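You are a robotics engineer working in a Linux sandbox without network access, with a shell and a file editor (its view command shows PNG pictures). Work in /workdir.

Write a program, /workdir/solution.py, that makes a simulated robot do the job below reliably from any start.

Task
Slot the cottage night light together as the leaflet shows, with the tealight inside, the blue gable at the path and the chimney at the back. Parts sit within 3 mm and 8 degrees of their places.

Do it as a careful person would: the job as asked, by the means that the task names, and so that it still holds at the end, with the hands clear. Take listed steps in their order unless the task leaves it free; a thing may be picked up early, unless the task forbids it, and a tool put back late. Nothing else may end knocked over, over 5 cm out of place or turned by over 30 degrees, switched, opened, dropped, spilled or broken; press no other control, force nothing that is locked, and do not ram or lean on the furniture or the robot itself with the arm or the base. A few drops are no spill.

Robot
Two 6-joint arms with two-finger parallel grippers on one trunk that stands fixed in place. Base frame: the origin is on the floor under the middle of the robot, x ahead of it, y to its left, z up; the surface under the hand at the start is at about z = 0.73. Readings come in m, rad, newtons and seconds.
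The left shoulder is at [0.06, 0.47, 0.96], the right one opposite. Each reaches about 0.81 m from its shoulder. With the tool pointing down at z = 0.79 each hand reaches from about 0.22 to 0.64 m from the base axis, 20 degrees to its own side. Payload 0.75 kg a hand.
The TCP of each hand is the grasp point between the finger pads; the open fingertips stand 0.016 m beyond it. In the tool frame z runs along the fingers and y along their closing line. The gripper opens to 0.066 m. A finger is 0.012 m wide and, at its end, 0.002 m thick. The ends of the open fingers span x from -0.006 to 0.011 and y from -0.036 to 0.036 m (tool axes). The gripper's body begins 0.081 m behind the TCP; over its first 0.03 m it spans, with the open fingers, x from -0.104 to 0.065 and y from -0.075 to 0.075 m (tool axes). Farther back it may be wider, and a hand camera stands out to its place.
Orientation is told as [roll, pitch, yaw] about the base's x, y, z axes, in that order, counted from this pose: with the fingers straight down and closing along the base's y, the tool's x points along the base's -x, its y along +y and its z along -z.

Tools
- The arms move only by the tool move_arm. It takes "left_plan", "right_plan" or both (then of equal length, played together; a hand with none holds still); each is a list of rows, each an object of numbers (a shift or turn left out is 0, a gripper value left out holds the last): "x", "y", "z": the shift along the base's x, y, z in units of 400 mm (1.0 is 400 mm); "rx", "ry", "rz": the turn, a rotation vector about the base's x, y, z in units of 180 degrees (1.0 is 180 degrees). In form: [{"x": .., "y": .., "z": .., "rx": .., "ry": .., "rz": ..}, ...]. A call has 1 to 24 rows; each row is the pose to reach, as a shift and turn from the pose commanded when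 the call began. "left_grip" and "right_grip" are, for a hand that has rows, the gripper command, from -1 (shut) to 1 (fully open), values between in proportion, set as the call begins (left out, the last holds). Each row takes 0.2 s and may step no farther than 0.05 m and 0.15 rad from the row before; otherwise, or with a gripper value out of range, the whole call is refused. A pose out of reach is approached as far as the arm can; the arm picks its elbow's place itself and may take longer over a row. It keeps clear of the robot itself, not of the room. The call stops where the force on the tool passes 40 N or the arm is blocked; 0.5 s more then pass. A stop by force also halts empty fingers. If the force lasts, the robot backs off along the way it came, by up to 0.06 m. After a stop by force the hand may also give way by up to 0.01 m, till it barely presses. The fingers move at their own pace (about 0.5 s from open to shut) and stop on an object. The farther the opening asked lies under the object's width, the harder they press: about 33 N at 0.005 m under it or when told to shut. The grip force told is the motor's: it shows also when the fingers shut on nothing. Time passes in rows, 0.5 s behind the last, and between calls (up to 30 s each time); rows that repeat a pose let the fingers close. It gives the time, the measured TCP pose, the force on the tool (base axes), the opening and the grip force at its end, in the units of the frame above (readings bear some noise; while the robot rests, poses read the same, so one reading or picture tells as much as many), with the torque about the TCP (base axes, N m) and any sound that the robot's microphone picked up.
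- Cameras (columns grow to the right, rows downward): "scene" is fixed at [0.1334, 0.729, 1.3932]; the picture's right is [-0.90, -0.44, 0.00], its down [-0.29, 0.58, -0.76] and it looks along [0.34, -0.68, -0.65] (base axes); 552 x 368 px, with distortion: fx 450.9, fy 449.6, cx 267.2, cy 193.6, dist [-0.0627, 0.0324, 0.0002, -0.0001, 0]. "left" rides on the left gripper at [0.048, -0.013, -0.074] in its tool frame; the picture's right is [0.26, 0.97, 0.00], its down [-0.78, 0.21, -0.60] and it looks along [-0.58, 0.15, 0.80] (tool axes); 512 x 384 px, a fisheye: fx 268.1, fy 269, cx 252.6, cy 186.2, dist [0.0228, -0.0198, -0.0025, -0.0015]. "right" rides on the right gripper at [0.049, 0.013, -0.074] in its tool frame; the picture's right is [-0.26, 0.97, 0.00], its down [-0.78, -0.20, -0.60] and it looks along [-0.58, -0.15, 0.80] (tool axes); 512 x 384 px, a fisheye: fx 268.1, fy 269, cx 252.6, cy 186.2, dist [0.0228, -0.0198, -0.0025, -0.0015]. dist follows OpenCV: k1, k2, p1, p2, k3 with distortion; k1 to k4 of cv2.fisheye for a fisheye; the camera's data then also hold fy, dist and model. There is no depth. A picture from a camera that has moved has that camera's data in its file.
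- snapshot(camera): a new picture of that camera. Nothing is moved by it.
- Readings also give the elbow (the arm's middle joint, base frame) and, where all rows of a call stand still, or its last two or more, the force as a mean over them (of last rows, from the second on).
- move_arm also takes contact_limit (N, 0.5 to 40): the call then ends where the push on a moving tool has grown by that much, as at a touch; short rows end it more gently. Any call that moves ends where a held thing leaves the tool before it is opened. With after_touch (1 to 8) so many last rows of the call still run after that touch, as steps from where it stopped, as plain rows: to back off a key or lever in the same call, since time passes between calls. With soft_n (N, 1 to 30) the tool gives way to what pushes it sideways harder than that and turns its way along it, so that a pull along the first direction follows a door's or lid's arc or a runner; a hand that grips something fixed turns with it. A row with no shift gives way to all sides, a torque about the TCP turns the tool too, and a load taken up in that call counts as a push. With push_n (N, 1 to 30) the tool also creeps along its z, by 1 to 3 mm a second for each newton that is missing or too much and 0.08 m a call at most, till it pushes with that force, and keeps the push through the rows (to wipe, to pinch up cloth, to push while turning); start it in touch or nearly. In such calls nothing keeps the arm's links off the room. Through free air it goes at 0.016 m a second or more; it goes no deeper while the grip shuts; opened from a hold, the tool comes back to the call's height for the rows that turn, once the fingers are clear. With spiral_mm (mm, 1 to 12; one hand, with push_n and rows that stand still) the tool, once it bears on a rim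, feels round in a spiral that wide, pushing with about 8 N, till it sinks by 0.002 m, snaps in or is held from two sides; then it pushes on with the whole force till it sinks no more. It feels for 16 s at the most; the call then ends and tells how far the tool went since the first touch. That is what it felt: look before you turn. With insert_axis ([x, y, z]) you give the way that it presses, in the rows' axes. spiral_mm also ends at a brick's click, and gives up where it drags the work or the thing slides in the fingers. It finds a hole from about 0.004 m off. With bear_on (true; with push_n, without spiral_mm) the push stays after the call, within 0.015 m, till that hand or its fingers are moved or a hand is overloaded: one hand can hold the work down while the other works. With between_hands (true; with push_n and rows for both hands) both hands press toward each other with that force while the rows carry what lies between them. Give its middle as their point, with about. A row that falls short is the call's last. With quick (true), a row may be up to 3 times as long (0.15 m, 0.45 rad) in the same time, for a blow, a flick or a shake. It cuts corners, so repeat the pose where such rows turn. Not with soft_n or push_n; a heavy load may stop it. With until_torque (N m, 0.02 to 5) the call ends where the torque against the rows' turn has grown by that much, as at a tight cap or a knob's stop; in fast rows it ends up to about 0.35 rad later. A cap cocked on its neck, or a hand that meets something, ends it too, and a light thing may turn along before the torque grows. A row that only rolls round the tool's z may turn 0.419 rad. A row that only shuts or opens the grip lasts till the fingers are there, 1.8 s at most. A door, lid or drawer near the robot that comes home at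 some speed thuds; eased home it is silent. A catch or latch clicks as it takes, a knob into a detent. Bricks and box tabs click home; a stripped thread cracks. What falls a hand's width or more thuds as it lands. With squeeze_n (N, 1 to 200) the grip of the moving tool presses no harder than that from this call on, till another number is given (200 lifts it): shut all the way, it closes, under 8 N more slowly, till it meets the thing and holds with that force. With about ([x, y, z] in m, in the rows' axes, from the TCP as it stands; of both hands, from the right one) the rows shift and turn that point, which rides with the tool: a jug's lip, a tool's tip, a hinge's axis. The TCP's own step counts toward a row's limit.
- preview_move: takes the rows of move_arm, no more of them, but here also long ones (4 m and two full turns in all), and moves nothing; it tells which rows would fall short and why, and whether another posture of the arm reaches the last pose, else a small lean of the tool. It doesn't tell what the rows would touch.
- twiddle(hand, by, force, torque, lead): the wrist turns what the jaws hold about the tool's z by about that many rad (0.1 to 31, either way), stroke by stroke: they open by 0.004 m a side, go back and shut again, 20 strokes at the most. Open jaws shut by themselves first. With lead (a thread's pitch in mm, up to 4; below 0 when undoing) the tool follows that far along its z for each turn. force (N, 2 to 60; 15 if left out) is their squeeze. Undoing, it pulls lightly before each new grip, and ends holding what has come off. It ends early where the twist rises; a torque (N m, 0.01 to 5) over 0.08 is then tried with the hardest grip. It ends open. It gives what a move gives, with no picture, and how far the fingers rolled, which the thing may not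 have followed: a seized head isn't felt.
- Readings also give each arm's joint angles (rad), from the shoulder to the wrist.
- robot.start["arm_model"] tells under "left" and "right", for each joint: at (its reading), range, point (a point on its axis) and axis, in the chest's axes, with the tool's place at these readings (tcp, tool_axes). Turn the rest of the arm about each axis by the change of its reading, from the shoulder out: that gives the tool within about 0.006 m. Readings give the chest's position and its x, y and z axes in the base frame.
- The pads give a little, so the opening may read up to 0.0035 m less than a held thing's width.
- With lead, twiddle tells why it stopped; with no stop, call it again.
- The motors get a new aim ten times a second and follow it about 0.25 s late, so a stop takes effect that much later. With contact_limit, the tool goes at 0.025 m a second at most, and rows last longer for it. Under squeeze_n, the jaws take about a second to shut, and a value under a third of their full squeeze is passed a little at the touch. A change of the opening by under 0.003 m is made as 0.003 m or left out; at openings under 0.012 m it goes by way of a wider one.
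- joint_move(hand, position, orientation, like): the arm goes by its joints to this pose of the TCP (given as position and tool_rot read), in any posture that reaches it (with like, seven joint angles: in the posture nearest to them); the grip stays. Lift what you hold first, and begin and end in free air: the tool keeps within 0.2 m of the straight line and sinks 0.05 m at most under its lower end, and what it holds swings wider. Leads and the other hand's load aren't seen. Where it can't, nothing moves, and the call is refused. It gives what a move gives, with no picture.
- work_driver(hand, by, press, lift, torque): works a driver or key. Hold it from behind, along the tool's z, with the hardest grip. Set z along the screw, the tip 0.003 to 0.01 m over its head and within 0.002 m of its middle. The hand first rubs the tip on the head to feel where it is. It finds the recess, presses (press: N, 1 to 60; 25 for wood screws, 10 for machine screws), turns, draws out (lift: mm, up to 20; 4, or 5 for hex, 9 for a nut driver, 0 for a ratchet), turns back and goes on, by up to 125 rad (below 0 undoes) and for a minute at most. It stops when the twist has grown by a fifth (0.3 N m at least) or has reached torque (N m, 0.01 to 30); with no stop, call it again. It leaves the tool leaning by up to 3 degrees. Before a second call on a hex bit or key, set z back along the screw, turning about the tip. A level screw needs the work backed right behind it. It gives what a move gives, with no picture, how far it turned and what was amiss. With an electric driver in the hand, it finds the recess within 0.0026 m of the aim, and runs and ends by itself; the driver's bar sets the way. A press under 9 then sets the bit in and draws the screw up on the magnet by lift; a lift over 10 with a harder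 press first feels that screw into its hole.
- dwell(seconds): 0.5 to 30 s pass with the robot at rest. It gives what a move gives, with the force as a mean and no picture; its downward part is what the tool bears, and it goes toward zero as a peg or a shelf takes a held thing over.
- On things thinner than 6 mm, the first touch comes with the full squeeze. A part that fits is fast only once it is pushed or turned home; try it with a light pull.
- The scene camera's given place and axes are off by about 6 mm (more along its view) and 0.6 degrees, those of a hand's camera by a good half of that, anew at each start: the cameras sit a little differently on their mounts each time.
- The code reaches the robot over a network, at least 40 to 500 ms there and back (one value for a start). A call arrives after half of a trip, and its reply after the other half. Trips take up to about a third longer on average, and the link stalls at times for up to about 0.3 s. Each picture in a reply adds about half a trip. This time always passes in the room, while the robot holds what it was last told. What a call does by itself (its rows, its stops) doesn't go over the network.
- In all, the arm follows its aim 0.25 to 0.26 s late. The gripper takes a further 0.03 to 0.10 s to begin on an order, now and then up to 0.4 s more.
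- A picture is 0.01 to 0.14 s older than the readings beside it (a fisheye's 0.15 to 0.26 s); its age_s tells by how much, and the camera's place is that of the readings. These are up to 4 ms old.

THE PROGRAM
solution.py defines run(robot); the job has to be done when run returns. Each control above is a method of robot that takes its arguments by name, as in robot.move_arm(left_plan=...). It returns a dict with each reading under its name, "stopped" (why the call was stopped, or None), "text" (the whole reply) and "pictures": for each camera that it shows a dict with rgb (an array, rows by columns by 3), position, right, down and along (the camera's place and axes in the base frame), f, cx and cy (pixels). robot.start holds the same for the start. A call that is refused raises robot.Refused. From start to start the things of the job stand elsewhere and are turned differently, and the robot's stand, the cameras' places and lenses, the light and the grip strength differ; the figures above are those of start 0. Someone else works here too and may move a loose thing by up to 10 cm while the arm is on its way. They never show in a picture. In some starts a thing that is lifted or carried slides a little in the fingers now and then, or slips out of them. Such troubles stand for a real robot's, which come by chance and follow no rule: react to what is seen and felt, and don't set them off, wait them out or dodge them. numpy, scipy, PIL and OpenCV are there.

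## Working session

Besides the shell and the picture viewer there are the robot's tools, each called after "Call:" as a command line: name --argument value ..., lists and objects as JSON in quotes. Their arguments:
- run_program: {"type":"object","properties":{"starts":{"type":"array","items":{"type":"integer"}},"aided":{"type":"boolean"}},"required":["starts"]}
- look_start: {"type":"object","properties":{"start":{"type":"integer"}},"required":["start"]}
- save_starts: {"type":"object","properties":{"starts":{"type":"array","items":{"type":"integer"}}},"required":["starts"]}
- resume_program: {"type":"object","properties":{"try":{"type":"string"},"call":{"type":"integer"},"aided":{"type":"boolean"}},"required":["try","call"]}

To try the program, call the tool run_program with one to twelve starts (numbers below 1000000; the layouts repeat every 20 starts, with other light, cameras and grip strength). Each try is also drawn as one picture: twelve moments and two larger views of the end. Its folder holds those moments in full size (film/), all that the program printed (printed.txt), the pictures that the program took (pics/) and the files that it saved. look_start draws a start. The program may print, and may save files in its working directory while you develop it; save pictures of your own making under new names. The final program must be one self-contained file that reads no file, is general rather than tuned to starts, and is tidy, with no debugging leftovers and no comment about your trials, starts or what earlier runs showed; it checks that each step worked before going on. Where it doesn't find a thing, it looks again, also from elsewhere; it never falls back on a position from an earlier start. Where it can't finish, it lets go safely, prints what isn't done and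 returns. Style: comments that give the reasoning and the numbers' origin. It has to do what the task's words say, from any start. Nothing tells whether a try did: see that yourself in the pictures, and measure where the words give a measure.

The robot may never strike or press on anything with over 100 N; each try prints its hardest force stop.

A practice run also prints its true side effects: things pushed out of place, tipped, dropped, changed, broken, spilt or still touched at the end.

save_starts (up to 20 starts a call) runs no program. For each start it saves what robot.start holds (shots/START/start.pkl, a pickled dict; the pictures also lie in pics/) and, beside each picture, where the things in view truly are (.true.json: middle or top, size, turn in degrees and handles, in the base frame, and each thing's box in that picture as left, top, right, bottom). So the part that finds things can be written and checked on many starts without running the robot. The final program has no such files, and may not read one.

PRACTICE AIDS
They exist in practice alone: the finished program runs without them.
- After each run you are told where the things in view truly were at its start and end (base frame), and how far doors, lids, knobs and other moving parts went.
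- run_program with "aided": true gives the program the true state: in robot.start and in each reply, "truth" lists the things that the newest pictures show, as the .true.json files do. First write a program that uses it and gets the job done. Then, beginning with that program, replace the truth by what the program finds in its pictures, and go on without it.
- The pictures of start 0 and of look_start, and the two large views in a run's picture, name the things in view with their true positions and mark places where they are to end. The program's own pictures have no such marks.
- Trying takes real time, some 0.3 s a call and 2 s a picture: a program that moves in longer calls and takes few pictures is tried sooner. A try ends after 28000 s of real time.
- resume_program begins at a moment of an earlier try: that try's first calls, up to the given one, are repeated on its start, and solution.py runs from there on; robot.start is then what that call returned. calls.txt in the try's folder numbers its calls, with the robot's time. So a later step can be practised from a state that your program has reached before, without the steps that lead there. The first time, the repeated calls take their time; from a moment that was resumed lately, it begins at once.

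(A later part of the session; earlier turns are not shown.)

```bash
cd /workdir; cat src/30_arm.py src/35_kit.py
```

```text
# ---------------------------------------------------------------------------------------------
# Kinematics, from robot.start["arm_model"]. All joints at 0 point the arm straight up.
# ---------------------------------------------------------------------------------------------

UPPER_ARM, FOREARM, HAND = np.array([0.0596, 0, 0.3]), 0.3, 0.1997
STRETCH = 0.592  # from shoulder to wrist; the robot gives up about 0.006 m farther out
# The joints' ranges less a margin for their errors. The wrist always bends one way and stays clear
# of straight, so the robot's own choice of joint angles is the one that is planned here.
LOWEST, HIGHEST = np.array([-2.0, -1.2, 0.3, -1.9, 0.3, -2.93]), np.array([2.0, 1.17, 2.75, 1.9, 2.1, 2.93])
DOWNWARD = np.diag([-1.0, 1, -1])  # the tool's axes at roll = pitch = yaw = 0


def about(axis, angle):
    """Rotations about y (axis 1) or z (axis 2) for any number of angles."""
    i, j = (axis + 1) % 3, (axis + 2) % 3
    R = np.zeros(np.shape(angle) + (3, 3))
    R[..., axis, axis] = 1
    R[..., i, i] = R[..., j, j] = np.cos(angle)
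    R[..., j, i], R[..., i, j] = np.sin(angle), -np.sin(angle)
    return R


JOINT_AXES = (2, 1, 1, 2, 1, 2)


def links(q):
    """Each link's rotation, the elbow and the wrist, seen from the shoulder."""
    turns = [about(2, q[..., 0])]
    for joint in range(1, 6):
        turns.append(turns[-1] @ about(JOINT_AXES[joint], q[..., joint]))
    elbow = turns[1] @ UPPER_ARM
    return turns, elbow, elbow + FOREARM * turns[2][..., 2]


def forward(q):
    turns, _, wrist = links(q)
    T = np.zeros(q.shape[:-1] + (4, 4))
    T[..., :3, :3], T[..., :3, 3], T[..., 3, 3] = turns[5], wrist + HAND * turns[5][..., 2], 1
    return T


def joint_twists(q):
    turns, elbow, wrist = links(q)
    axes = np.array([R[:, axis] for R, axis in zip(turns, JOINT_AXES)])
    return np.vstack([np.cross([0 * elbow, 0 * elbow, elbow, wrist, wrist, wrist], axes).T, axes.T])


def inverse(T):
    """The joint angles for poses seen from the shoulder; the elbow is straight where they lie too far."""
    x, y, z = np.moveaxis(T[..., :3, 3] - HAND * T[..., :3, 2], -1, 0)
    upper, crook = norm(UPPER_ARM), np.arctan2(UPPER_ARM[0], UPPER_ARM[2])
    bend = np.arccos(((x * x + y * y + z * z - upper ** 2 - FOREARM ** 2) / (2 * upper * FOREARM)).clip(-1, 1))
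    waist = np.arctan2(y, x)
    lift = np.arctan2(np.hypot(x, y), z) - np.arctan2(FOREARM * np.sin(bend), upper + FOREARM * np.cos(bend)) - crook
    M = np.swapaxes(about(2, waist) @ about(1, lift + bend + crook), -1, -2) @ T[..., :3, :3]
    return np.stack([waist, lift, bend + crook, np.arctan2(M[..., 1, 2], M[..., 0, 2]),
                     np.arccos(M[..., 2, 2].clip(-1, 1)), np.arctan2(M[..., 2, 1], -M[..., 2, 0])], -1)


def allowed(q, spare=0.0):
    """Whether the arm can stand so, with so many radians to spare at each joint."""
    turns, _, wrist = links(q)
    # The corners of the camera on the hand's back, which must keep off the forearm when the wrist bends far.
    corners = np.swapaxes(turns[2], -1, -2) @ turns[5] @ np.array([[-0.104, -0.104], [-0.03, 0.03], [0.05, 0.05]])
    clear = ((np.hypot(corners[..., 0, :], corners[..., 1, :]) > 0.05 + 0.1 * spare) | (corners[..., 2, :] > 0)).all(-1)
    return clear & (q > LOWEST + spare).all(-1) & (q < HIGHEST - spare).all(-1) & (norm(wrist) < STRETCH - 0.1 * spare)


def tool_pose(x, y, z, yaw=0.0, pitch=0.0, roll=0.0):
    return pose((x, y, z), Rotation.from_euler("xyz", [roll, pitch, yaw]).as_matrix() @ DOWNWARD)


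class Chain(Frame):
    """The joints. Their zeros are off by up to some degrees; local holds those six offsets."""

    angles = np.zeros(6)

    def absorb(self, change):
        self.local = self.local + change

    def true_angles(self, change):
        return self.angles + self.local + (0 if change is None else change[self.slot])

    def pose(self, change=None):
        return self.parent.pose(change) @ forward(self.true_angles(change))

    def twists(self, change=None):
        twists = self.parent.twists(change)
        twists[:, self.slot] = adjoint(self.parent.pose(change)) @ joint_twists(self.true_angles(change))
        return twists


# ---------------------------------------------------------------------------------------------
# A hand: its readings, its camera and its moves
# ---------------------------------------------------------------------------------------------

FULLY_OPEN = 0.066
STIFFNESS = 800  # N/m: how hard the hand presses down for the way that its command lies beyond it


class Trouble(Exception):
    """A step didn't work. The text says what was seen or felt."""


class Hand:
    # What the model of the arm leaves unexplained, and the travel over which that changes.
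    LEFT_OVER, LEFT_OVER_TRAVEL = spread(0.6, 0.6, 0.6, 0.12, 0.12, 0.12), 0.15
    # Friction: a joint starts to move only when its command is this far (rad) ahead of it.
    PLAY = np.array([2.7, 14, 7.3, 2.4, 3.4, 2.3]) * 1e-3
    GAINS = np.array([43, 265, 227, 78, 37, 10.4])  # N m for each radian that a joint trails its command

    def __init__(self, robot, belief, name):
        self.robot, self.name, self.side = robot, name, 1 if name == "left" else -1
        self.origin = pose((0.06, 0.47 * self.side, 0.96))
        self.shoulder = Frame(belief, None, self.origin, spread(3, 3, 2, 0.2, 0.2, 0.2))
        self.chain = Chain(belief, self.shoulder, np.zeros(6), np.array([1.0, 0.5, 0.5, 2.5, 2.5, 2.5]) * DEG)
        self.tool = Frame(belief, self.chain, np.eye(4), self.LEFT_OVER)
        self.fingers = [Body(belief, "finger", finger_shape(side), self.tool) for side in (-1, 1)]
        self.housing = Body(belief, "gripper", housing_shape(), self.tool)
        self.limbs = [Body(belief, "arm", solid(sides), self.shoulder)
                      for sides in (((-30, 85), (-45, 45), (120, 330)), ((-32, 32), (-40, 40), (-30, 320)))]
        self.read(robot.start)
        data = robot.start["pictures"][name]
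        given = pose(data["position"], Rotation.from_matrix(np.c_[data["right"], data["down"], data["along"]]).as_matrix())
        self.camera = Frame(belief, self.tool, inv(self.origin @ forward(self.angles)) @ given,
                            spread(2.2, 2.2, 3.7, 0.35, 0.35, 0.35))
        self.lens, self.casts = Lens(data), []
        self.held = None
        self.partner = None
        self.command = None  # the commanded joint angles, while they are known
        self.bias = np.zeros(6)  # what the sag in middle() leaves over

    @property
    def angles(self):
        return self.chain.angles

    def read(self, reply):
        roll, pitch, yaw = reply[self.name + "_tool_rot"]
        angles = inverse(inv(self.origin) @ tool_pose(*reply[self.name + "_position"], yaw, pitch, roll))
        distance, angle = apart(forward(angles), forward(self.angles))
        self.chain.angles = angles
        kept = np.exp(-((distance + 0.1 * angle) / self.LEFT_OVER_TRAVEL) ** 1.5 - 0.005)
        self.tool.local = nudge(as_six(self.tool.local) * kept)
        self.tool.fade(kept)
        self.tool.loosen(self.LEFT_OVER * np.sqrt(1 - kept ** 2))
        self.opening = max(reply[self.name + "_opening"], 0.0)
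        for body, local in zip(self.fingers + self.limbs, self.finger_poses(self.opening) + self.limb_poses(angles)):
            body.local = local

    def call(self, tool, **arguments):
        reply = getattr(self.robot, tool)(**arguments)
        self.read(reply)
        self.partner.read(reply)  # an arm at rest creeps by some millimetres
        return reply

    @staticmethod
    def finger_poses(opening):
        return [pose((0, side * opening / 2, 0)) for side in (-1, 1)]

    def limb_poses(self, angles):
        turns, elbow, _ = links(angles + self.chain.local)
        return [pose(turn=turns[1]), pose(elbow, turns[2])]

    def pose(self, angles=None):
        """Where the tool truly is, or would be at these readings."""
        return self.shoulder.pose() @ forward((self.angles if angles is None else angles) + self.chain.local) @ self.tool.local

    def angles_for(self, T):
        return inverse(inv(self.shoulder.pose()) @ T @ inv(self.tool.local)) - self.chain.local

    def solids(self, angles=None, opening=None):
        """The two fingers, the housing and the two links as shapes with their poses."""
        angles = self.angles if angles is None else angles
        T = self.pose(angles)
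        poses = [T @ local for local in self.finger_poses(self.opening if opening is None else opening)] + [T]
        poses += [self.shoulder.pose() @ local for local in self.limb_poses(angles)]
        return [(body.shape, T) for body, T in zip(self.fingers + [self.housing] + self.limbs, poses)]

    def load(self, angles=None):
        return [(self.held.shape, self.pose(angles) @ self.held.local)] if self.held else []

    def develop(self, rgb):
        if len(self.casts) < 7:
            self.casts.append(table_tint(rgb))
        return Picture(rgb, np.median(self.casts, axis=0), self.lens, self.camera)

    def snapshot(self):
        return self.develop(self.robot.snapshot(camera=self.name)["pictures"][self.name]["rgb"])

    def middle(self, angles):
        """The command that holds the joints here without leaning on their friction; the arm sags under its weight."""
        _, elbow, wrist = links(angles)
        elbow, wrist = (about(2, -angles[0]) @ np.c_[elbow, wrist])[0]
        return angles + self.bias - np.array([0, 0.036 * wrist, 0.027 * (wrist - elbow), 0, 0, 0])

    def lead(self):
        return (self.command - self.middle(self.angles)).clip(-self.PLAY, self.PLAY)

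    def learn(self, before):
        """After a free move: a joint that moved is at the end of its play, any other within it."""
        moved = self.angles - before
        expected = np.where(np.abs(moved) > 0.002, np.sign(moved) * self.PLAY, self.lead())
        self.bias += 0.2 * (self.command - self.middle(self.angles) - expected).clip(-0.006, 0.006)

    def take_over(self):
        """Rows count from the commanded pose, which isn't told; a joint move to where the hand is sets it."""
        self.command = self.middle(self.angles)
        T = self.origin @ forward(self.command)
        self.call("joint_move", hand=self.name, position=T[:3, 3].tolist(),
                  orientation=Rotation.from_matrix(T[:3, :3] @ DOWNWARD).as_euler("xyz").tolist())

    def send(self, commands, **options):
        """Plays commanded joint angles, a row each, putting in rows where a step would be too long."""
        poses = [forward(self.command)]
        for T in forward(np.array(commands)):
            start = poses[-1]
            distance, angle = apart(start, T)
            count = int(max(distance / 0.048, angle / 0.145)) + 1
            poses += [between(start, T, (i + 1) / count) for i in range(count)]
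        for first in range(0, len(poses) - 1, 24):
            start = poses[first]
            rows = [np.r_[(T[:3, 3] - start[:3, 3]) / 0.4, rot_vector(T[:3, :3] @ start[:3, :3].T) / np.pi]
                    for T in poses[first + 1:first + 25]]
            plan = [dict(zip(("x", "y", "z", "rx", "ry", "rz"), row.tolist())) for row in rows]
            reply = self.call("move_arm", **{self.name + "_plan": plan}, **options)
            if reply["stopped"]:
                self.take_over()
                raise Trouble(f"the {self.name} arm was stopped: {reply['stopped']}")
        self.command = np.array(commands[-1])

    def follow(self, path, rest=1, **options):
        """Moves through joint angles with each command ahead of its joint by the play, so that friction doesn't hold it back."""
        last, lead, commands = self.angles, self.lead(), []
        for angles in path:
            moving = np.abs(angles - last) > 0.001  # less is within the noise of the readings
            lead = np.where(moving, np.sign(angles - last) * self.PLAY, lead)
            last = np.where(moving, angles, last)
            commands.append(self.middle(angles) + lead)
        self.send(commands + commands[-1:] * rest, **options)

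    def line(self, T, step=0.015):
        """Joint angles along the straight way to a pose."""
        start = self.pose()
        distance, angle = apart(start, T)
        count = int(max(distance / step, angle / 0.08)) + 1
        path = self.angles_for(np.array([between(start, T, (i + 1) / count) for i in range(count)]))
        if not allowed(path, -0.04).all():
            raise Trouble(f"the {self.name} arm can't reach there")
        return path

    def slopes(self, point):
        """How a point that rides with the tool shifts, and how the tool turns, with each joint."""
        return adjoint(pose(-point) @ self.shoulder.pose()) @ joint_twists(self.angles + self.chain.local)

    def pressing(self):
        """About how many newtons the hand presses down: what the command leads by beyond the play."""
        beyond = self.command - self.middle(self.angles) - self.lead()
        return -STIFFNESS * self.slopes(self.pose()[:3, 3])[2] @ beyond

    def settle(self, T, tip, within=0.5, force=4):
        """Brings the tip (a point in the tool's frame) to its place at T within so many millimetres, but
        stops when it presses down with that force.

        Only short calls are free of scatter, and turning the shoulder or the elbow back takes a long
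        one. So the hand comes down in small steps, and the wrist makes up for small misses.
        """
        tolerance, tries = spread(within, within, 2.5 * within, within, within, 0.8 * within), 8
        while tries and self.pressing() < force:
            now, lead, touching = self.pose(), self.lead(), self.pressing() > 2
            miss = np.r_[carry(T, tip) - carry(now, tip), rot_vector(T[:3, :3] @ now[:3, :3].T)]
            if (np.abs(miss) < tolerance).all():
                break
            slopes, push = self.slopes(carry(now, tip)), 0
            tries -= touching or miss[2] > -tolerance[2]
            if touching and miss[2] < 0:
                # A command that merely lay lower would also press outward, so 1.5 N more are asked as torques.
                push, miss[2] = -1.5 * slopes[2] / self.GAINS, 0
            miss[2] = max(miss[2], -0.004)
            used = np.ones(6, bool)
            while True:
                step = np.zeros(6)
                step[used] = np.linalg.lstsq(slopes[:, used] / tolerance[:, None], miss / tolerance, rcond=None)[0]
                slack = np.sign(step) * self.PLAY - lead
                worth = np.where(used, np.abs(step) / (0.0005 + 0.1 * np.abs(slack)), np.inf)
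                if worth.min() >= 1 or used.sum() <= 2:
                    break
                used[np.argmin(worth)] = False
            before = self.angles
            self.send([self.command + 0.7 * step + 0.8 * slack * used + push])
            if (self.pose() - now)[2, 3] < 0.4 * miss[2] < 0:
                self.learn(before)

    def relax(self):
        """Takes the command back to where the hand is, so that it neither presses nor creeps."""
        self.send([self.middle(self.angles)] * 2)

    def grip(self, opening, **options):
        self.send([self.command] * 4, **{self.name + "_grip": float(np.clip(2 * opening / FULLY_OPEN - 1, -1, 1))}, **options)


# ---------------------------------------------------------------------------------------------
# The things of the job: how they look, how they may lie, how they are held and where they go
# ---------------------------------------------------------------------------------------------

PINCH = np.array([2.5, 0, 13]) * MM  # where the fingertips meet, in the tool's frame
X, Y = np.eye(3)[:2]
HALF_TURN = flat(yaw=np.pi)


def at(x, y, z=0.0, degrees=0.0):
    return flat(x * MM, y * MM, z * MM, degrees * DEG)


def grasps_at(point, closing, leans):
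    """Tool poses that pinch a point (mm) from above, leaning by so many degrees, either way round."""
    poses = []
    for lean, side in product(leans, (-1, 1)):
        way = rot(closing * lean * DEG) @ -UP
        turn = np.c_[np.cross(side * closing, way), side * closing, way]
        # A leaning fingertip dips with its corner, so the pinch goes up by as much.
        poses.append(pose(np.array(point) * MM + 0.005 * abs(np.sin(lean * DEG)) * UP - turn @ PINCH, turn))
    return poses


class Thing(Body):
    """paints: its colours. downs: the own directions that point down as it rests, the usual one first.
    twins: the poses in which it looks the same. grasps: tool poses in its frame, with the fingers
    width (mm) apart. seat: its place on the base. gates: the heights above that (mm) at which it
    has to find its way into a hole or onto its mates."""

    def __init__(self, belief, name, shape, paints, downs=(-UP,), twins=(np.eye(4), HALF_TURN), grasps=(), width=4,
                 seat=None, gates=(0,), mates=()):
        super().__init__(belief, name, shape)
        self.paints, self.downs, self.twins = paints, unit(downs), np.array(twins)
        self.grasps, self.width, self.seat, self.mates = np.array(grasps), width * MM, seat, mates
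        self.gates, self.entry = np.multiply(gates, MM), gates[0] * MM
        self.round = len(twins) > 2
        self.double = None  # a pose in which it looks nearly the same
        self.seated = False
        self.failures = 0


# The base is too wide for the grip, so it is pinched between its edge and the recess or a fence slot:
# the grasp, the width there, and how much wider the fingers may be as they go in.
BASE_HOLDS = [(T, width * MM, play * MM) for point, width, play in
              (((0, 60.5, -4), 39.2, 12), ((65, -73.7, -3), 12.7, 2.6), ((-65, -73.7, -3), 12.7, 2.6))
              for T in grasps_at(point, Y, range(-44, 45, 4))]


def make_kit(belief):
    """The base, the two racks, and the parts in the leaflet's order."""
    leans = range(-44, 45, 4)
    spins = [flat(yaw=angle) for angle in np.arange(24) * 15 * DEG]

    def flat_part(name, shape, paint, grasps, seat, gates=(9.5,), mates=()):
        return Thing(belief, name, shape, [paint], (Y, -Y), grasps=grasps, seat=seat, gates=gates, mates=mates)

    def round_part(name, shape, paints, downs, height, width, seat, entry, mates=()):
        grasps = [spin @ T for spin in spins for T in grasps_at((0, 0, height), Y, range(0, 131, 10))]
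        return Thing(belief, name, shape, paints, downs, spins, grasps, width, seat, (entry,), mates)

    base = Thing(belief, "base", base_shape(), [WOOD])
    racks = [Thing(belief, name, rack_shape(), [SLATE]) for name in ("left rack", "right rack")]
    tealight = round_part("tealight", tealight_shape(), [WHITE, FLAME], (-UP, X), 16, 38, at(*RECESS, -10), 10)
    gables = [flat_part(name, gable_shape(paint == BLUE), paint, grasps_at((0, 0, 62), Y, leans), at(*slot))
              for name, paint, slot in zip(("blue gable", "window gable"), (BLUE, PLY), GABLE_SLOTS)]
    walls = [flat_part("side wall", wall_shape(), PLY, grasps_at((0, 0, 33), Y, leans), at(x, RECESS[1], 0, 90), (58, 26), gables)
             for x in (-36, 36)]
    roof = Thing(belief, "roof", roof_shape(), [RED], (-UP, (1, 0, 0.87), (-1, 0, 0.87), Y, -Y), [np.eye(4)],
                 grasps_at((0, 0, 4), X, range(-56, 57, 8)), 10.8, at(*RECESS, 88), (12,), gables + walls)
    pot = round_part("chimney pot", pot_shape(), [CLAY], (-UP, (1, 0, -0.08), UP), 19, 21.2,
                     roof.seat @ at(*PEG), 10.5, [roof])
    roof.double, pot.double = HALF_TURN, pose((0, 0, 27 * MM), rot(np.pi * X))
    tabbed = [flat_part("tabbed tree half", tabbed_shape(), GREEN, grasps_at((0, 0, 24), Y, leans) + grasps_at((0, 0, 42), Y, leans),
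                        at(*slot))
              for slot in TREE_SLOTS]
    # A pointed half is held beside its middle, where the prongs of the other half won't meet the fingers.
    beside = [T for side in (-1, 1) for T in grasps_at((12 * side, 0, 21), side * Y, range(20, 51, 6))]
    pointed = [flat_part("pointed tree half", pointed_shape(), GREEN, beside, at(*slot, 0, 90), (59.5, 30), [mate])
               for slot, mate in zip(TREE_SLOTS, tabbed)]
    snowman = round_part("snowman", snowman_shape(), [WHITE, BLACK], (-UP, (1, 0, 0.08)), 6, 22.4, at(*SNOWMAN_HOLE), 10)
    along = [T for x in (0, -12.5, 12.5) for T in grasps_at((x, 0, 14), Y, leans)]
    fences = [flat_part("fence", fence_shape(), WHITE, along, at(*slot)) for slot in FENCE_SLOTS[::-1]]
    # Where the panels stand in their racks at first: in slots 8 mm deep.
    slots = {part: (racks[0], at(x, y, -8 if y == 29 else 1.5)) for pair, y in ((gables, 96), (walls, 29), (tabbed, -34), (fences, -96))
             for part, x in zip(pair, (-60, 60))}
    slots.update({part: (racks[1], at(75, y, -8)) for part, y in zip(pointed, (30, 95))})
    return base, racks, [tealight, *gables, *walls, roof, pot, *tabbed, *pointed, snowman, *fences], slots
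```

```bash
cd /workdir; cat src/40_room.py src/60_plan.py
```

```text
# ---------------------------------------------------------------------------------------------
# The room: what is in the way, how to get past it, and where to look from
# ---------------------------------------------------------------------------------------------

TABLE = 0.73
TRUNK = solid(((-50, 180), (-600, 600), (760, 840)), ((-25, 145), (385, 555), (840, 930)), ((-25, 145), (-555, -385), (840, 930)))
# From their foot: the leaflet on its stand, which leans back by 30 degrees, and other work beside it.
LEAFLET = Shape().block(box((0, 300), (-250, 300), (0,)) + box((170, 300), (-250, 300), (300,))).done()
CLUTTER = solid(((0, 200), (-800, -300), (0, 110)))


class Room:
    def __init__(self, robot):
        self.belief = Belief()
        self.random = np.random.default_rng(0)
        self.table = Frame(self.belief, None, flat(z=TABLE), spread(0, 0, 3, 0.1, 0.1, 0))
        self.hands = self.left, self.right = [Hand(robot, self.belief, name) for name in ("left", "right")]
        self.left.partner, self.right.partner = self.right, self.left
        self.base, self.racks, self.parts, self.slots = make_kit(self.belief)
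        self.trunk = Body(self.belief, "trunk", TRUNK)
        self.trunk.known = True
        self.things = [self.base] + self.racks + self.parts
        self.ahead, self.aside = 0.53, 0.6  # so far the table is known to be free of fixtures
        self.margin = 0.045  # until the cameras have shown the arms' errors, which reach some centimetres

    def solids(self, without=()):
        """The things that stand somewhere."""
        held = [hand.held for hand in self.hands]
        return [(thing.shape, thing.pose()) for thing in self.things if thing.known and thing not in held + list(without)]

    def make_space(self, thing):
        """The leaflet and the other work stand behind whatever is found in front of them."""
        x, y, _ = carry(thing.pose(), thing.shape.corners).T
        self.ahead = x[np.abs(y) < 0.25].max(initial=self.ahead)
        self.aside = x[y < -0.25].max(initial=self.aside)

    def fixtures(self):
        return [(TRUNK, np.eye(4)), (LEAFLET, flat(self.ahead + 0.03, 0, TABLE)), (CLUTTER, flat(self.aside + 0.04, 0, TABLE))]

    def obstacles(self, hand):
        return self.solids() + self.fixtures() + hand.partner.solids() + hand.partner.load()

    @staticmethod
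    def gap(moving, obstacles):
        lowest = min(carry(T, shape.corners)[:, 2].min() for shape, T in moving)
        return min(lowest - TABLE, clearance(moving, obstacles))

    def route(self, hand, goal, obstacles):
        """Stops in joint space that lead to the goal past the obstacles, or None."""
        ends = [hand.angles, goal]

        def gap(angles):
            return self.gap(hand.solids(angles) + hand.load(angles), obstacles)
        tight = [(hand.pose(angles), gap(angles)) for angles in ends]

        def free(a, b):
            path = joint_line(a, b, 0.015)
            if not allowed(path, -0.04).all():
                return False
            for angles in self.random.permutation(path):
                # Where an end of the way is tight, the gap has to widen with the distance from it.
                needed = min(there - 0.002 + 0.2 * apart(T, hand.pose(angles))[0] for T, there in tight)
                if gap(angles) < min(self.margin, needed):
                    return False
            return True

        def raised(angles, height):
            """Higher up, and drawn toward the shoulder as far as the arm's reach needs it."""
            T = hand.pose(angles)
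            inward = unit((hand.origin - T)[:3, 3] * (1, 1, 0))
            tries = hand.angles_for(np.array([shifted(T, height * UP + pull * inward) for pull in np.arange(0, 0.1, 0.01)]))
            return tries[np.argmax(allowed(tries))]

        if free(*ends):
            return [goal]
        for height in (0.03, 0.06, 0.1, 0.15):
            top = max(T[2, 3] for T, _ in tight) + height
            for stops in ([raised(angles, height) for angles in ends],
                          [raised(angles, top - T[2, 3]) for angles, (T, _) in zip(ends, tight)]):
                if free(*stops) and free(ends[0], stops[0]) and free(stops[1], goal):
                    return stops + [goal]
        # Otherwise two trees of random stops grow from the ends until they meet.
        trees = [[[angles]] for angles in ends]
        for turn in range(160):
            mine, other = trees[turn % 2], trees[1 - turn % 2]
            parent = mine[self.random.integers(len(mine))]
            stop = raised(parent[-1], self.random.uniform(0, 0.08)) + self.random.normal(size=6) * (0.1, 0.08, 0.1, 0.15, 0.15, 0.3)
            if free(parent[-1], stop):
                mine.append(parent + [stop])
                for branch in other[::-1][:3]:
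                    if free(stop, branch[-1]):
                        first, second = (branch, mine[-1]) if turn % 2 else (mine[-1], branch)
                        return first[1:] + second[::-1]
        return None

    def travel(self, hand, goal, may_ask=True):
        """Takes the hand to these joint angles; the other arm makes way if it has to."""
        partner = hand.partner.solids() + hand.partner.load()
        blocked = may_ask and clearance(hand.solids(goal) + hand.load(goal), partner) < 0.012
        stops = None if blocked else self.route(hand, goal, self.obstacles(hand))
        if stops is None:
            if not may_ask:
                raise Trouble(f"no free way for the {hand.name} arm")
            self.go_home(hand.partner, may_ask=False)
            return self.travel(hand, goal, may_ask=False)
        path = [hand.angles]
        for stop in stops:
            # The arm trails its command and would cut a corner, unless it waits there for a row.
            path += list(joint_line(path[-1], stop, 0.04)) + [stop]
        before = path[-3] if len(path) > 3 else hand.angles
        hand.follow(path[1:], rest=0)
        hand.learn(before)
        if apart(hand.pose(), hand.pose(goal))[0] > 0.02:
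            hand.take_over()
            raise Trouble(f"the {hand.name} arm fell short of its goal")

    def make_way(self, hand, path):
        """Sends the other arm home if it is near any of these joint angles."""
        if min(clearance(hand.solids(angles), hand.partner.solids()) for angles in path) < NEAR:
            self.go_home(hand.partner, may_ask=False)

    def go_home(self, hand, may_ask=True):
        self.travel(hand, hand.angles_for(tool_pose(0.33, 0.36 * hand.side, 0.98)), may_ask)

    def viewpoint(self, hand, points, distances, dislike, targets=(), others=None, roam=False):
        """Joint angles from which the hand's camera sees most of the points.

        dislike rates lines of sight. The targets don't count as hiding the points. others are further
        solids to look past and to keep off; without them the other arm is taken to make way.
        With roam, a pose unlike the present one is preferred to a near one.
        """
        count, random = 5000, self.random
        centre = (points.min(0) + points.max(0)) / 2
        sight = unit(random.normal(size=(count, 3)))
        sight[:, 2] = -np.abs(sight[:, 2])
        # The picture is free of the fingers from 6 to 27 degrees off the tool's axis.
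        aim = unit(np.c_[random.uniform(-0.5, -0.1, count), random.uniform(-0.2, 0.2, count), np.ones(count)])
        poses = np.tile(np.eye(4), (count, 1, 1))
        poses[:, :3, :3] = axes_along(sight, random.normal(size=(count, 3))) @ np.swapaxes(axes_along(aim, X), 1, 2)
        distance = random.uniform(*distances, count)
        poses[:, :3, 3] = centre - sight * distance[:, None] - poses[:, :3, :3] @ hand.camera.local[:3, 3]
        angles = hand.angles_for(poses)
        cost = dislike(sight) + 2 * distance + (-0.1 if roam else 0.06) * norm(angles - hand.angles) + 0.1 * np.abs(angles[:, 3])
        cost[~allowed(angles, 0.06)] = np.inf
        obstacles, screens = self.solids() + self.fixtures(), self.solids(targets) + [(TRUNK, np.eye(4))] + (others or [])
        best, least, tried = None, np.inf, 0
        for i in np.argsort(cost)[:150]:
            if cost[i] >= least or tried == 25:
                break
            own = hand.solids(angles[i]) + hand.load(angles[i])
            if self.gap(own, obstacles) < self.margin + 0.005 or clearance(own, others or []) < 0.035:
                continue
            view = inv(poses[i] @ hand.camera.local)
            unseen = 1 - hand.lens.shows(carry(view, points), [(shape, view @ T) for shape, T in own + screens], 12).mean()
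            tried += 1
            if cost[i] + 2 * unseen < least:
                best, least = angles[i], cost[i] + 2 * unseen
        return best

    def view(self, hand, points, distances, dislike, targets=()):
        """A picture of these points."""
        for farther in (1, 1.4, 2):
            angles = self.viewpoint(hand, points, np.multiply(distances, farther), dislike, targets)
            if angles is not None:
                break
        else:
            raise Trouble(f"no place for the {hand.name} camera to look from")
        if abs(hand.partner.pose()[1, 3] - points[:, 1].mean()) < 0.2:
            self.go_home(hand.partner)
        self.travel(hand, angles)
        return hand.snapshot()

    def see(self, pictures, wanted):
        """Corrects the belief by fresh pictures; tells which of the wanted bodies showed where they should."""
        while wanted:
            fit = Fit(pictures, wanted)
            for seed in (1, 2, 3):
                if any(fit.misses(body) for body in wanted):
                    fit = max(fit, Fit(pictures, wanted, seed), key=Fit.merit)
            missed = [body for body in wanted if fit.misses(body)]
            if not missed:
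                fit.accept()
                return [body for body in wanted if fit.support(body) >= Fit.ENOUGH]
            wanted = [body for body in wanted if body is not min(missed, key=fit.support)]
        return []


def joint_line(a, b, step):
    """Joint angles from a to b, so close that no corner of the hand goes farther than step at a time."""
    poses = forward(np.linspace(a, b, 9))
    corners = carry(poses, [(0, 0, 0.06), (0.1, 0, -0.1), (-0.1, 0, -0.1)])
    count = int(max(8 * norm(np.diff(corners, axis=0)).max() / step, np.abs(b - a).max() / (3.3 * step))) + 1
    return np.linspace(a, b, count + 1)[1:]


def axes_along(z, hint):
    y = unit(np.cross(z, hint))
    return np.stack([np.cross(y, z), y, z], -1)


def outline(bodies, count=60):
    """Some points on the bodies' edges, in the room."""
    return np.vstack([carry(body.pose(), body.shape.points[::len(body.shape.points) * len(bodies) // count + 1]) for body in bodies])


def from_above(degrees, bearing=None, weight=1.0):
    """Rates lines of sight by how far they are from looking down so steeply, and along a bearing either way."""
    def dislike(sight):
        cost = np.abs(np.arcsin(-sight[:, 2]) - degrees * DEG)
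        if bearing is not None:
            cost = cost + 0.7 * (1 - np.abs(unit(sight[:, :2]) @ unit(bearing[:2])))
        return weight * cost
    return dislike


# ---------------------------------------------------------------------------------------------
# Planning: which hand holds a thing how, so that it can both take it and set it down
# ---------------------------------------------------------------------------------------------

SPARE_OPENING = 0.010  # the fingers come and go this much wider than the thing
HOVER = 0.014  # how far above a thing the fingertips pause for a look
CARRIED = 0.022  # and how far above its mates a part does, which may have slid in the fingers


def strain(hand, poses):
    """Rates tool poses; near the ends of its joints or of its reach the arm is less exact."""
    angles = hand.angles_for(poses)
    near_ends = (np.exp((LOWEST - angles) / 0.12) + np.exp((angles - HIGHEST) / 0.12)).sum(-1)
    stretched = np.exp((norm(links(angles)[2]) - STRETCH) / 0.015)
    cost = near_ends + stretched + 0.1 * np.abs(angles[..., 3]) + 0.03 * np.abs(angles[..., 5]) + 2 * (1 + poses[..., 2, 2])
    return np.where(allowed(angles, 0.02), cost, np.inf)


def headroom(thing, T, tool):
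    """How far the tool has to rise for its fingertips to hover above the thing, which lies at T."""
    return carry(T, thing.shape.corners)[:, 2].max() - carry(tool, PINCH)[2] + HOVER


def shaft(hand, tool, height, opening, obstacles):
    """The least gap around the hand on its way straight up from a tool pose; -1 if it can't go that way."""
    path = hand.angles_for(np.array([shifted(tool, rise * UP) for rise in np.linspace(0, height, int(height / 0.015) + 2)]))
    if not allowed(path, 0.01).all():
        return -1.0
    return min(Room.gap(hand.solids(angles, opening), obstacles) for angles in path)


def crowding(gap):
    """Rates a gap; the hand is placed to about a millimetre."""
    return np.inf if gap < 0.0012 else 0.004 / gap


def choose(room, thing, goals, start=None):
    """The hand, the grasp and the one of the goals (poses of the thing) that suit best, or None."""
    start, opening = thing.pose() if start is None else start, thing.width + SPARE_OPENING
    obstacles = room.solids([thing]) + room.fixtures()
    # The fingers come from above, so they have to close sideways.
    grasps = thing.grasps[np.abs((start @ thing.grasps)[:, 2, 1]) < 0.15]
    if not len(grasps) or not len(goals):
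        return None
    takes, puts = start @ grasps, np.array(goals)[:, None] @ grasps
    costs = np.array([strain(hand, takes) + strain(hand, puts) for hand in room.hands])
    costs += 12 * norm(carry(grasps, [PINCH])[:, 0, :2])  # held beside its middle, a part turns more easily
    costs += room.random.uniform(0, 0.3 * thing.failures, costs.shape)  # after a failure, try it another way
    costs[:, np.abs(puts[..., 2, 1]) > 0.15] = np.inf
    checked = {}

    def room_for(hand, tool, height):
        key = hand, tuple(tool.round(4).ravel())  # a round thing has the same tool poses many times over
        if key not in checked:
            checked[key] = crowding(shaft(hand, tool, height, opening, obstacles))
        return checked[key]

    best, least = None, np.inf
    for index in np.argsort(costs, axis=None):
        h, g, k = np.unravel_index(index, costs.shape)
        if costs[h, g, k] >= least - 0.2 or len(checked) > (400 if best is None else 60):
            break
        cost = costs[h, g, k] + room_for(room.hands[h], takes[k], headroom(thing, start, takes[k]))
        if cost < least:
            cost += room_for(room.hands[h], puts[g, k], max(headroom(thing, goals[g], puts[g, k]), thing.entry + CARRIED))
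        if cost < least:
            best, least = (room.hands[h], grasps[k], g), cost
    return best


def base_gap(way, body):
    """How near the base comes to a body, seen from above, on a way that is given as its poses."""
    points = (carry(body.pose(), body.shape.probes) - way[:, None, :3, 3]) @ way[:, :3, :3]
    return (np.abs(points[..., :2]) - (0.12, 0.08)).max(-1).min(-1)


def building_site(room):
    """Where the base has to lie for the arms to reach all its slots from above: close to the robot,
    its path to the right, and as far to the left as the rack there allows, up to y = 0.05."""
    sites = np.array([flat(0.345, y, TABLE + BASE_HEIGHT) for y in np.arange(0.05, -0.03, -0.002)])
    return sites[np.argmax(base_gap(sites, room.racks[0]) > 0.009)]


def base_way(room):
    """The base's poses on its way to the site. It is turned where there is most room for that."""
    start, site = room.base.pose(), building_site(room)
    loose = [part for part in room.parts if part not in room.slots]
    best, least = None, np.inf
    for x, y in [start[:2, 3], site[:2, 3], *product((0.35, 0.38, 0.41), np.arange(-0.08, 0.1, 0.01))]:
        stops = [start, shifted(start, (x - start[0, 3], y - start[1, 3], 0)), flat(x, y, site[2, 3]), site]
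        lengths = [distance + 0.12 * angle for distance, angle in map(apart, stops, stops[1:])]
        way = np.array([between(a, b, share) for a, b, length in zip(stops, stops[1:], lengths)
                        for share in np.linspace(0, 1, int(length / 0.012) + 2)[1:]])
        gaps = np.min([base_gap(way, rack) for rack in room.racks], axis=0)
        ends = np.minimum(norm(way[:, :2, 3] - start[:2, 3]), norm(way[:, :2, 3] - site[:2, 3]))
        cost = (sum(lengths) + 2 * max(x - 0.41, 0) * lengths[1] / 0.05 + 30 * (np.minimum(0.02, 0.008 + 0.3 * ends) - gaps).max().clip(0)
                + 0.15 * sum(base_gap(way, part).min() < 0.02 for part in loose))
        if cost < least:
            best, least = way, cost
    return best


def base_hold(room, way):
    """The hand and the one of BASE_HOLDS that can take the base farthest along its way, and how far that is."""
    obstacles = room.solids([room.base]) + room.fixtures()
    grasps, widths, plays = map(np.array, zip(*BASE_HOLDS))
    tools = np.concatenate([room.base.pose()[None], way])[:, None] @ grasps
    options = []
    for hand in room.hands:
        costs = np.maximum.accumulate(strain(hand, tools))
        counts = (costs < 2).sum(0) - 1
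        options += [(costs[count, k] + 0.002 / plays[k] - 0.2 * count, count, hand, k) for k, count in enumerate(counts) if count > 0]
    for _, count, hand, k in sorted(options, key=lambda option: option[0])[:60]:
        if shaft(hand, tools[0, k], 0.03, widths[k] + plays[k], obstacles) > 0.003 and all(
                Room.gap(hand.solids(hand.angles_for(T), widths[k]), obstacles) > 0.003 for T in tools[1:count + 1, k]):
            return hand, BASE_HOLDS[k], count
    raise Trouble("no way to take hold of the base")


def parking_spots(room, thing, way):
    """Upright poses on the right of the base's way, on level ground and well apart from all else."""
    others = room.solids([thing] + room.racks) + room.fixtures()
    reach = norm(carry(resting(thing, -UP), thing.shape.corners)[:, :2]).max()
    spots = []
    for x, y in product(np.arange(0.29 + reach, 0.6, 0.03), np.arange(-0.44, -0.05, 0.03)):
        ring = np.array(level(oval(x, y, reach + 0.008, reach + 0.008), TABLE))
        heights = floor(room, ring)
        T = flat(x, y, heights[0]) @ resting(thing, -UP)
        in_way = (np.abs(((ring - way[:, None, :3, 3]) @ way[:, :3, :3])[..., :2]) < (0.14, 0.1)).all(-1).any()
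        over_hole = norm(carry(room.racks[1].pose(), RACK_HOLE)[:2] - (x, y)) < reach + 0.012
        if np.ptp(heights) == 0 and not in_way and not over_hole:
            spots.append((clearance([(thing.shape, T)], others), T))
    spots = sorted(spots, key=lambda spot: -spot[0] + 0.1 * norm(spot[1][:2, 3] - (0.36, -0.2)))
    return [T for gap, T in spots if gap > 0.02]
```

```bash
cd /workdir; cat src/65_work.py src/70_job.py
```

```text
# ---------------------------------------------------------------------------------------------
# Taking hold of things, and moving the base
# ---------------------------------------------------------------------------------------------

GRIPPED = spread(1.5, 0.15, 1.5, 0.3, 2, 0.3)  # in the tool's axes: the fingers centre and square what they hold
SLID = spread(4, 0.1, 4, 0.2, 6, 0.2)  # how far it may slide between them while it is carried


def look(room, hands, wanted):
    """Corrects the belief by a picture from each of these hands; tells which of the wanted things showed."""
    for hand in hands:
        hand.relax()
    return room.see([hand.snapshot() for hand in hands], wanted + [finger for hand in hands for finger in hand.fingers])


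def come_down(room, hand, thing, grasp, opening):
    """Brings the fingers to the grasp, after a look from just above it whether the thing is still there."""
    obstacles = room.solids() + room.fixtures()
    tool = thing.pose() @ grasp
    rise = headroom(thing, thing.pose(), tool)
    while rise < 0.12 and Room.gap(hand.solids(hand.angles_for(shifted(tool, rise * UP)), FULLY_OPEN), obstacles) < 0.008:
        rise += 0.005
    hand.grip(FULLY_OPEN)  # so that the fingers don't hide the thing
    room.travel(hand, hand.angles_for(shifted(tool, rise * UP)))
    if thing not in look(room, [hand], [thing]):
        thing.known = False
        raise Trouble(f"the {thing.name} isn't where it was")
    tool = thing.pose() @ grasp
    rise = headroom(thing, thing.pose(), tool) - HOVER
    hand.grip(opening)
    hand.follow(hand.line(shifted(tool, (rise + 0.009) * UP)))
    hand.settle(shifted(tool, (rise + 0.004) * UP), PINCH, 0.6)
    if rise > 0.01:
        hand.follow(hand.line(shifted(tool, 0.005 * UP), 0.008))
    hand.settle(tool, PINCH, 0.8)
    if (hand.pose() - tool)[2, 3] > 0.003:
        lift(hand, rise + HOVER)
        raise Trouble(f"the fingers met something on their way down to the {thing.name}")


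def lift(hand, height):
    """Straight up, and slowly over the first 0.012 m, where slots and fingers are still engaged."""
    start = hand.pose()
    heights = np.unique(np.minimum(np.r_[0.003, 0.006, 0.009, np.arange(0.012, height + 0.01, 0.01)], height))
    hand.follow(hand.angles_for(np.array([shifted(start, z * UP) for z in heights])))


def holds(hand, width):
    """The pads give by up to 0.0035 m; plywood of 0.004 m reads as about 0.003 m."""
    return hand.opening > max(width - 0.004, 0.0015)


def take(room, hand, thing, grasp, width, play):
    """Comes down on a thing and grips it; from then on it rides with the tool."""
    come_down(room, hand, thing, grasp, width + play)
    hand.relax()
    hand.grip(0)
    found = hand.opening
    if not holds(hand, width) or found > width + 0.002:
        let_go(hand, thing, max(width + play, found + 0.004))
        raise Trouble(f"the fingers closed to {found / MM:.0f} mm on the {thing.name}")
    off = as_six(inv(hand.pose()) @ thing.pose() @ grasp)
    thing.attach(hand.tool, nudge(off * (1, 0, 1, 0, 1, 0)) @ inv(grasp), np.zeros(6))
    thing.loosen(GRIPPED, hand.pose())


def let_go(hand, thing, opening):
    hand.relax()
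    hand.grip(opening)
    hand.held = None
    lift(hand, headroom(thing, thing.pose(), hand.pose()))


def pick(room, hand, part, grasp):
    take(room, hand, part, grasp, part.width, SPARE_OPENING)
    hand.held = part
    if part in room.slots:
        room.slots.pop(part)[0].loosen(NUDGED)
    lift(hand, 0.03)


def set_down(room, hand, part, goal):
    room.travel(hand, hand.angles_for(shifted(goal, 0.025 * UP) @ inv(part.local)))
    part.loosen(SLID, hand.pose())
    if part not in look(room, [hand], [part]):
        raise Trouble(f"the {part.name} doesn't show in the fingers")
    for height in (0.006, -0.006):
        hand.settle(shifted(goal, height * UP) @ inv(part.local), carry(part.local, part.shape.middle), 1, force=2.5)
    stand(room, part, shifted(goal, (part.pose() - goal)[:3, 3] * (1, 1, 0)), 2, 3)
    let_go(hand, part, part.width + SPARE_OPENING)


def drag_base(room, way):
    """Slides the base along its way, as far as one hold allows."""
    base = room.base
    hand, (grasp, width, play), count = base_hold(room, way)
    room.make_way(hand, hand.angles_for(way[:count] @ grasp))
    take(room, hand, base, grasp, width, play)
    path = hand.angles_for(way[:count] @ inv(base.local))
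    hand.follow(path, rest=2)
    for _ in range(3):
        # The arm is soft and stays behind by what the base's friction takes, so it is led on by that.
        if apart(base.pose(), way[count - 1])[0] > 0.002:
            hand.send([hand.command + 0.9 * (path[-1] - hand.angles)] * 2)
    hand.relax()
    stand(room, base, flat(*base.pose()[:2, 3], TABLE + BASE_HEIGHT, yaw_of(base.pose())))
    let_go(hand, base, width + play)
    hand.grip(FULLY_OPEN)
    if base not in room.see([room.view(hand, outline([base]), (0.2, 0.28), from_above(70))], [base] + hand.fingers):
        raise Trouble("the base didn't follow the hand")


# ---------------------------------------------------------------------------------------------
# Slotting a part in
# ---------------------------------------------------------------------------------------------

# The lead-ins of tabs and slots forgive about 1.4 mm. Where that isn't enough, these offsets are tried in turn.
PECKS = [(0, 0), (0, 0), (0.7, 0.7), (-0.7, -0.7), (0.7, -0.7), (-0.7, 0.7), (0, 1.5), (0, -1.5)]


def aim(room, part, height):
    """Where the part has to be at this height above its seat: its mates lean a little, and it goes with them."""
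    T = shifted(room.base.pose() @ part.seat, height * UP)
    offs = [carry(mate.pose() @ inv(room.base.pose() @ mate.seat), T[:3, 3]) - T[:3, 3] for mate in part.mates]
    return shifted(T, np.mean(offs, axis=0) * (1, 1, 0)) if offs else T


def foot(part):
    """The middle of the part's lowest edge, in its own frame."""
    return part.shape.corners[:, 2].min() * UP * (part.name != "roof")


def in_place(room, part):
    """Well within the 3 mm and 8 degrees that are allowed."""
    T = inv(room.base.pose() @ part.seat) @ part.pose()
    angle = tilt_of(T) if part.round else norm(rot_vector(T[:3, :3]))
    return norm(carry(T, part.shape.middle) - part.shape.middle) < 0.0025 and angle < 6 * DEG


def post_watcher(room, hand, part):
    """Sets the other hand's camera where it sees the part go in; tells which hands can look."""
    tools = [aim(room, part, height) @ inv(part.local) for height in (0, part.entry + CARRIED)]
    others = [solid for T in tools for solid in hand.solids(hand.angles_for(T))]
    points = part.shape.points[::len(part.shape.points) // 40 + 1]
    points = np.vstack([carry(aim(room, part, height), points) for height in (0, part.entry)])
    dislike = from_above(30, aim(room, part, 0)[:3, :3] @ (0.82, 0.57, 0), 0.5)
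    for distances in ((0.12, 0.2), (0.2, 0.32)):
        angles = room.viewpoint(hand.partner, points, distances, dislike, [room.base], others)
        if angles is not None:
            hand.partner.grip(FULLY_OPEN)
            room.travel(hand.partner, angles, may_ask=False)
            return room.hands
    return [hand]


def slot_in(room, hand, part):
    base = room.base
    room.travel(hand, hand.angles_for(aim(room, part, part.entry + CARRIED) @ inv(part.local)))
    hands = post_watcher(room, hand, part)

    def height():
        return (carry(inv(base.pose()) @ part.pose(), foot(part)) - carry(part.seat, foot(part)))[2]

    def bring(level, aside=(0, 0), force=4):
        goal = aim(room, part, level) @ at(*aside)
        hand.settle(goal @ inv(part.local), carry(part.local, foot(part)), force=force)

    def watch(doubt):
        """A look, after allowing for what a touch may have shifted."""
        part.loosen(doubt, hand.pose())
        base.loosen(0.3 * NUDGED)
        for mate in part.mates:
            mate.loosen(0.5 * IN_SLOT)
        seen = look(room, hands, [part, base, *part.mates])
        base.known = base in seen
        if not base.known or part not in seen:
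            raise Trouble(f"the {part.name if base.known else base.name} doesn't show where it should")

    watch(SLID)
    for gate in part.gates:
        bring(gate + 0.005)
        for aside in PECKS:
            watch(0.5 * GRIPPED)
            bring(gate + 0.002, aside)
            bring(gate - 0.005, aside)
            if height() < gate - 0.003:
                break
            lift(hand, gate + 0.005 - height())
        else:
            raise Trouble(f"the {part.name} doesn't go in")
    for force in (3.5, 6, 10):  # no harder than it takes: the harder the arm presses, the more it pushes aside
        bring(-0.002, force=force)
        watch(GRIPPED)
        if height() < 0.0013:
            break
    else:
        raise Trouble(f"the {part.name} sticks {height() / MM:.0f} mm above its place")
    part.attach(base, part.seat, IN_SLOT)
    let_go(hand, part, part.width + SPARE_OPENING)
    base.loosen(0.3 * NUDGED)
    for mate in part.mates:
        mate.loosen(0.5 * IN_SLOT)
    if part not in look(room, hands, [part, base, *part.mates]):
        part.known = False
        raise Trouble(f"the {part.name} didn't stay in its place")
    part.seated = in_place(room, part)


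# ---------------------------------------------------------------------------------------------
# The job
# ---------------------------------------------------------------------------------------------

def survey(room):
    """Finds everything, and learns the errors of the arms and their cameras on the way."""
    for hand in room.hands:
        room.see([hand.develop(hand.robot.start["pictures"][hand.name]["rgb"])], hand.fingers)
        hand.take_over()
    for hand in room.hands:
        hand.follow(hand.line(shifted(hand.pose(), (0, 0.06 * hand.side, 0))))
        room.see([hand.snapshot()], hand.fingers)
    room.go_home(room.right)
    search(room, [room.base], (0.46, 0.04))
    for hand, rack in zip(room.hands, room.racks):
        # The base's slots make it the best mark; each view has the wrist at other angles.
        for turn in range(5):
            bearing = rot(turn * 72 * DEG * UP) @ X
            points = outline([room.base])
            angles = room.viewpoint(hand, points, (0.2, 0.28), from_above((75, 45)[turn % 2], bearing), roam=True)
            if angles is not None:
                room.travel(hand, angles)
                room.see([hand.snapshot()], [room.base] + hand.fingers)
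        search(room, [rack], (0.42, 0.32 * hand.side))
        room.go_home(hand)
    search(room, [part for part in room.parts if part not in room.slots], LOOKOUTS[0])
    room.margin = 0.014


def find_again(room, thing):
    """Looks for a thing that has gone from its place; a panel in a rack may have gone with the rack."""
    if thing in room.slots and thing.failures < 2:
        thing = room.slots[thing][0]
    room.slots.pop(thing, None)
    search(room, [thing], thing.middle(), fallen=True)


def park(room, part, way):
    """Takes a part to a free spot, if it can be to one from which it can go on to its seat."""
    spots, seats = parking_spots(room, part, way), building_site(room) @ part.seat @ part.twins
    turns = part.twins if part.round else [flat(yaw=angle) for angle in np.arange(24) * 15 * DEG]
    for first in range(0, len(spots), 4):
        goals = [spot @ turn for spot in spots[first:first + 4] for turn in turns]
        goals = [T for T in goals if part.round or choose(room, part, seats, T)]
        plan = choose(room, part, goals)
        if plan:
            hand, grasp, k = plan
            pick(room, hand, part, grasp)
            return set_down(room, hand, part, goals[k])
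    raise Trouble(f"no way to move the {part.name}")


def bring_base(room):
    """One step toward having the base at its site."""
    way = base_way(room)
    for part in room.parts:
        if part.known and not part.seated and part not in room.slots and base_gap(way, part).min() < 0.02:
            return park(room, part, way)
    drag_base(room, way)


def next_step(room, part):
    """Does what is needed next to get this part into its place."""
    base = room.base
    distance, angle = apart(base.pose(), building_site(room))
    holder = next((hand for hand in room.hands if hand.held), None)
    lost = [thing for thing in room.things if not thing.known and thing is not (holder and holder.held)]
    if lost:
        find_again(room, lost[0])
    elif holder and holder.held is part and distance < 0.015:
        slot_in(room, holder, part)
    elif holder:
        set_down(room, holder, holder.held, parking_spots(room, holder.held, base.pose()[None])[0])
    elif distance > 0.012 or angle > 5 * DEG:
        bring_base(room)
    else:
        plan = choose(room, part, base.pose() @ part.seat @ part.twins)
        if plan is None:
            return park(room, part, base.pose()[None])
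        hand, grasp, k = plan
        part.seat = part.seat @ part.twins[k]
        pick(room, hand, part, grasp)


def recover(room):
    """After a step went wrong: notes what has been dropped, and draws the hands up out of whatever they are in."""
    for hand in room.hands:
        part = hand.held
        if part and not holds(hand, part.width):
            part.attach(room.table, inv(room.table.pose()) @ part.pose(), np.zeros(6))
            part.known, hand.held = False, None
        if not hand.held:
            hand.grip(max(hand.opening, 0.012))
        for height in np.arange(0, 0.1, 0.01):
            angles = hand.angles_for(shifted(hand.pose(), height * UP))
            if room.gap(hand.solids(angles) + hand.load(angles), room.solids()) > 0.008 or not allowed(angles):
                break
        if height:
            lift(hand, height)


def build(room):
    for part in room.parts:
        for _ in range(14):
            try:
                next_step(room, part)
            except Trouble as trouble:
                print(f"{part.name}: {trouble}")
                part.failures += 1
                recover(room)
            if part.seated or part.failures > 4:
                break
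        if not part.seated:
            return
```

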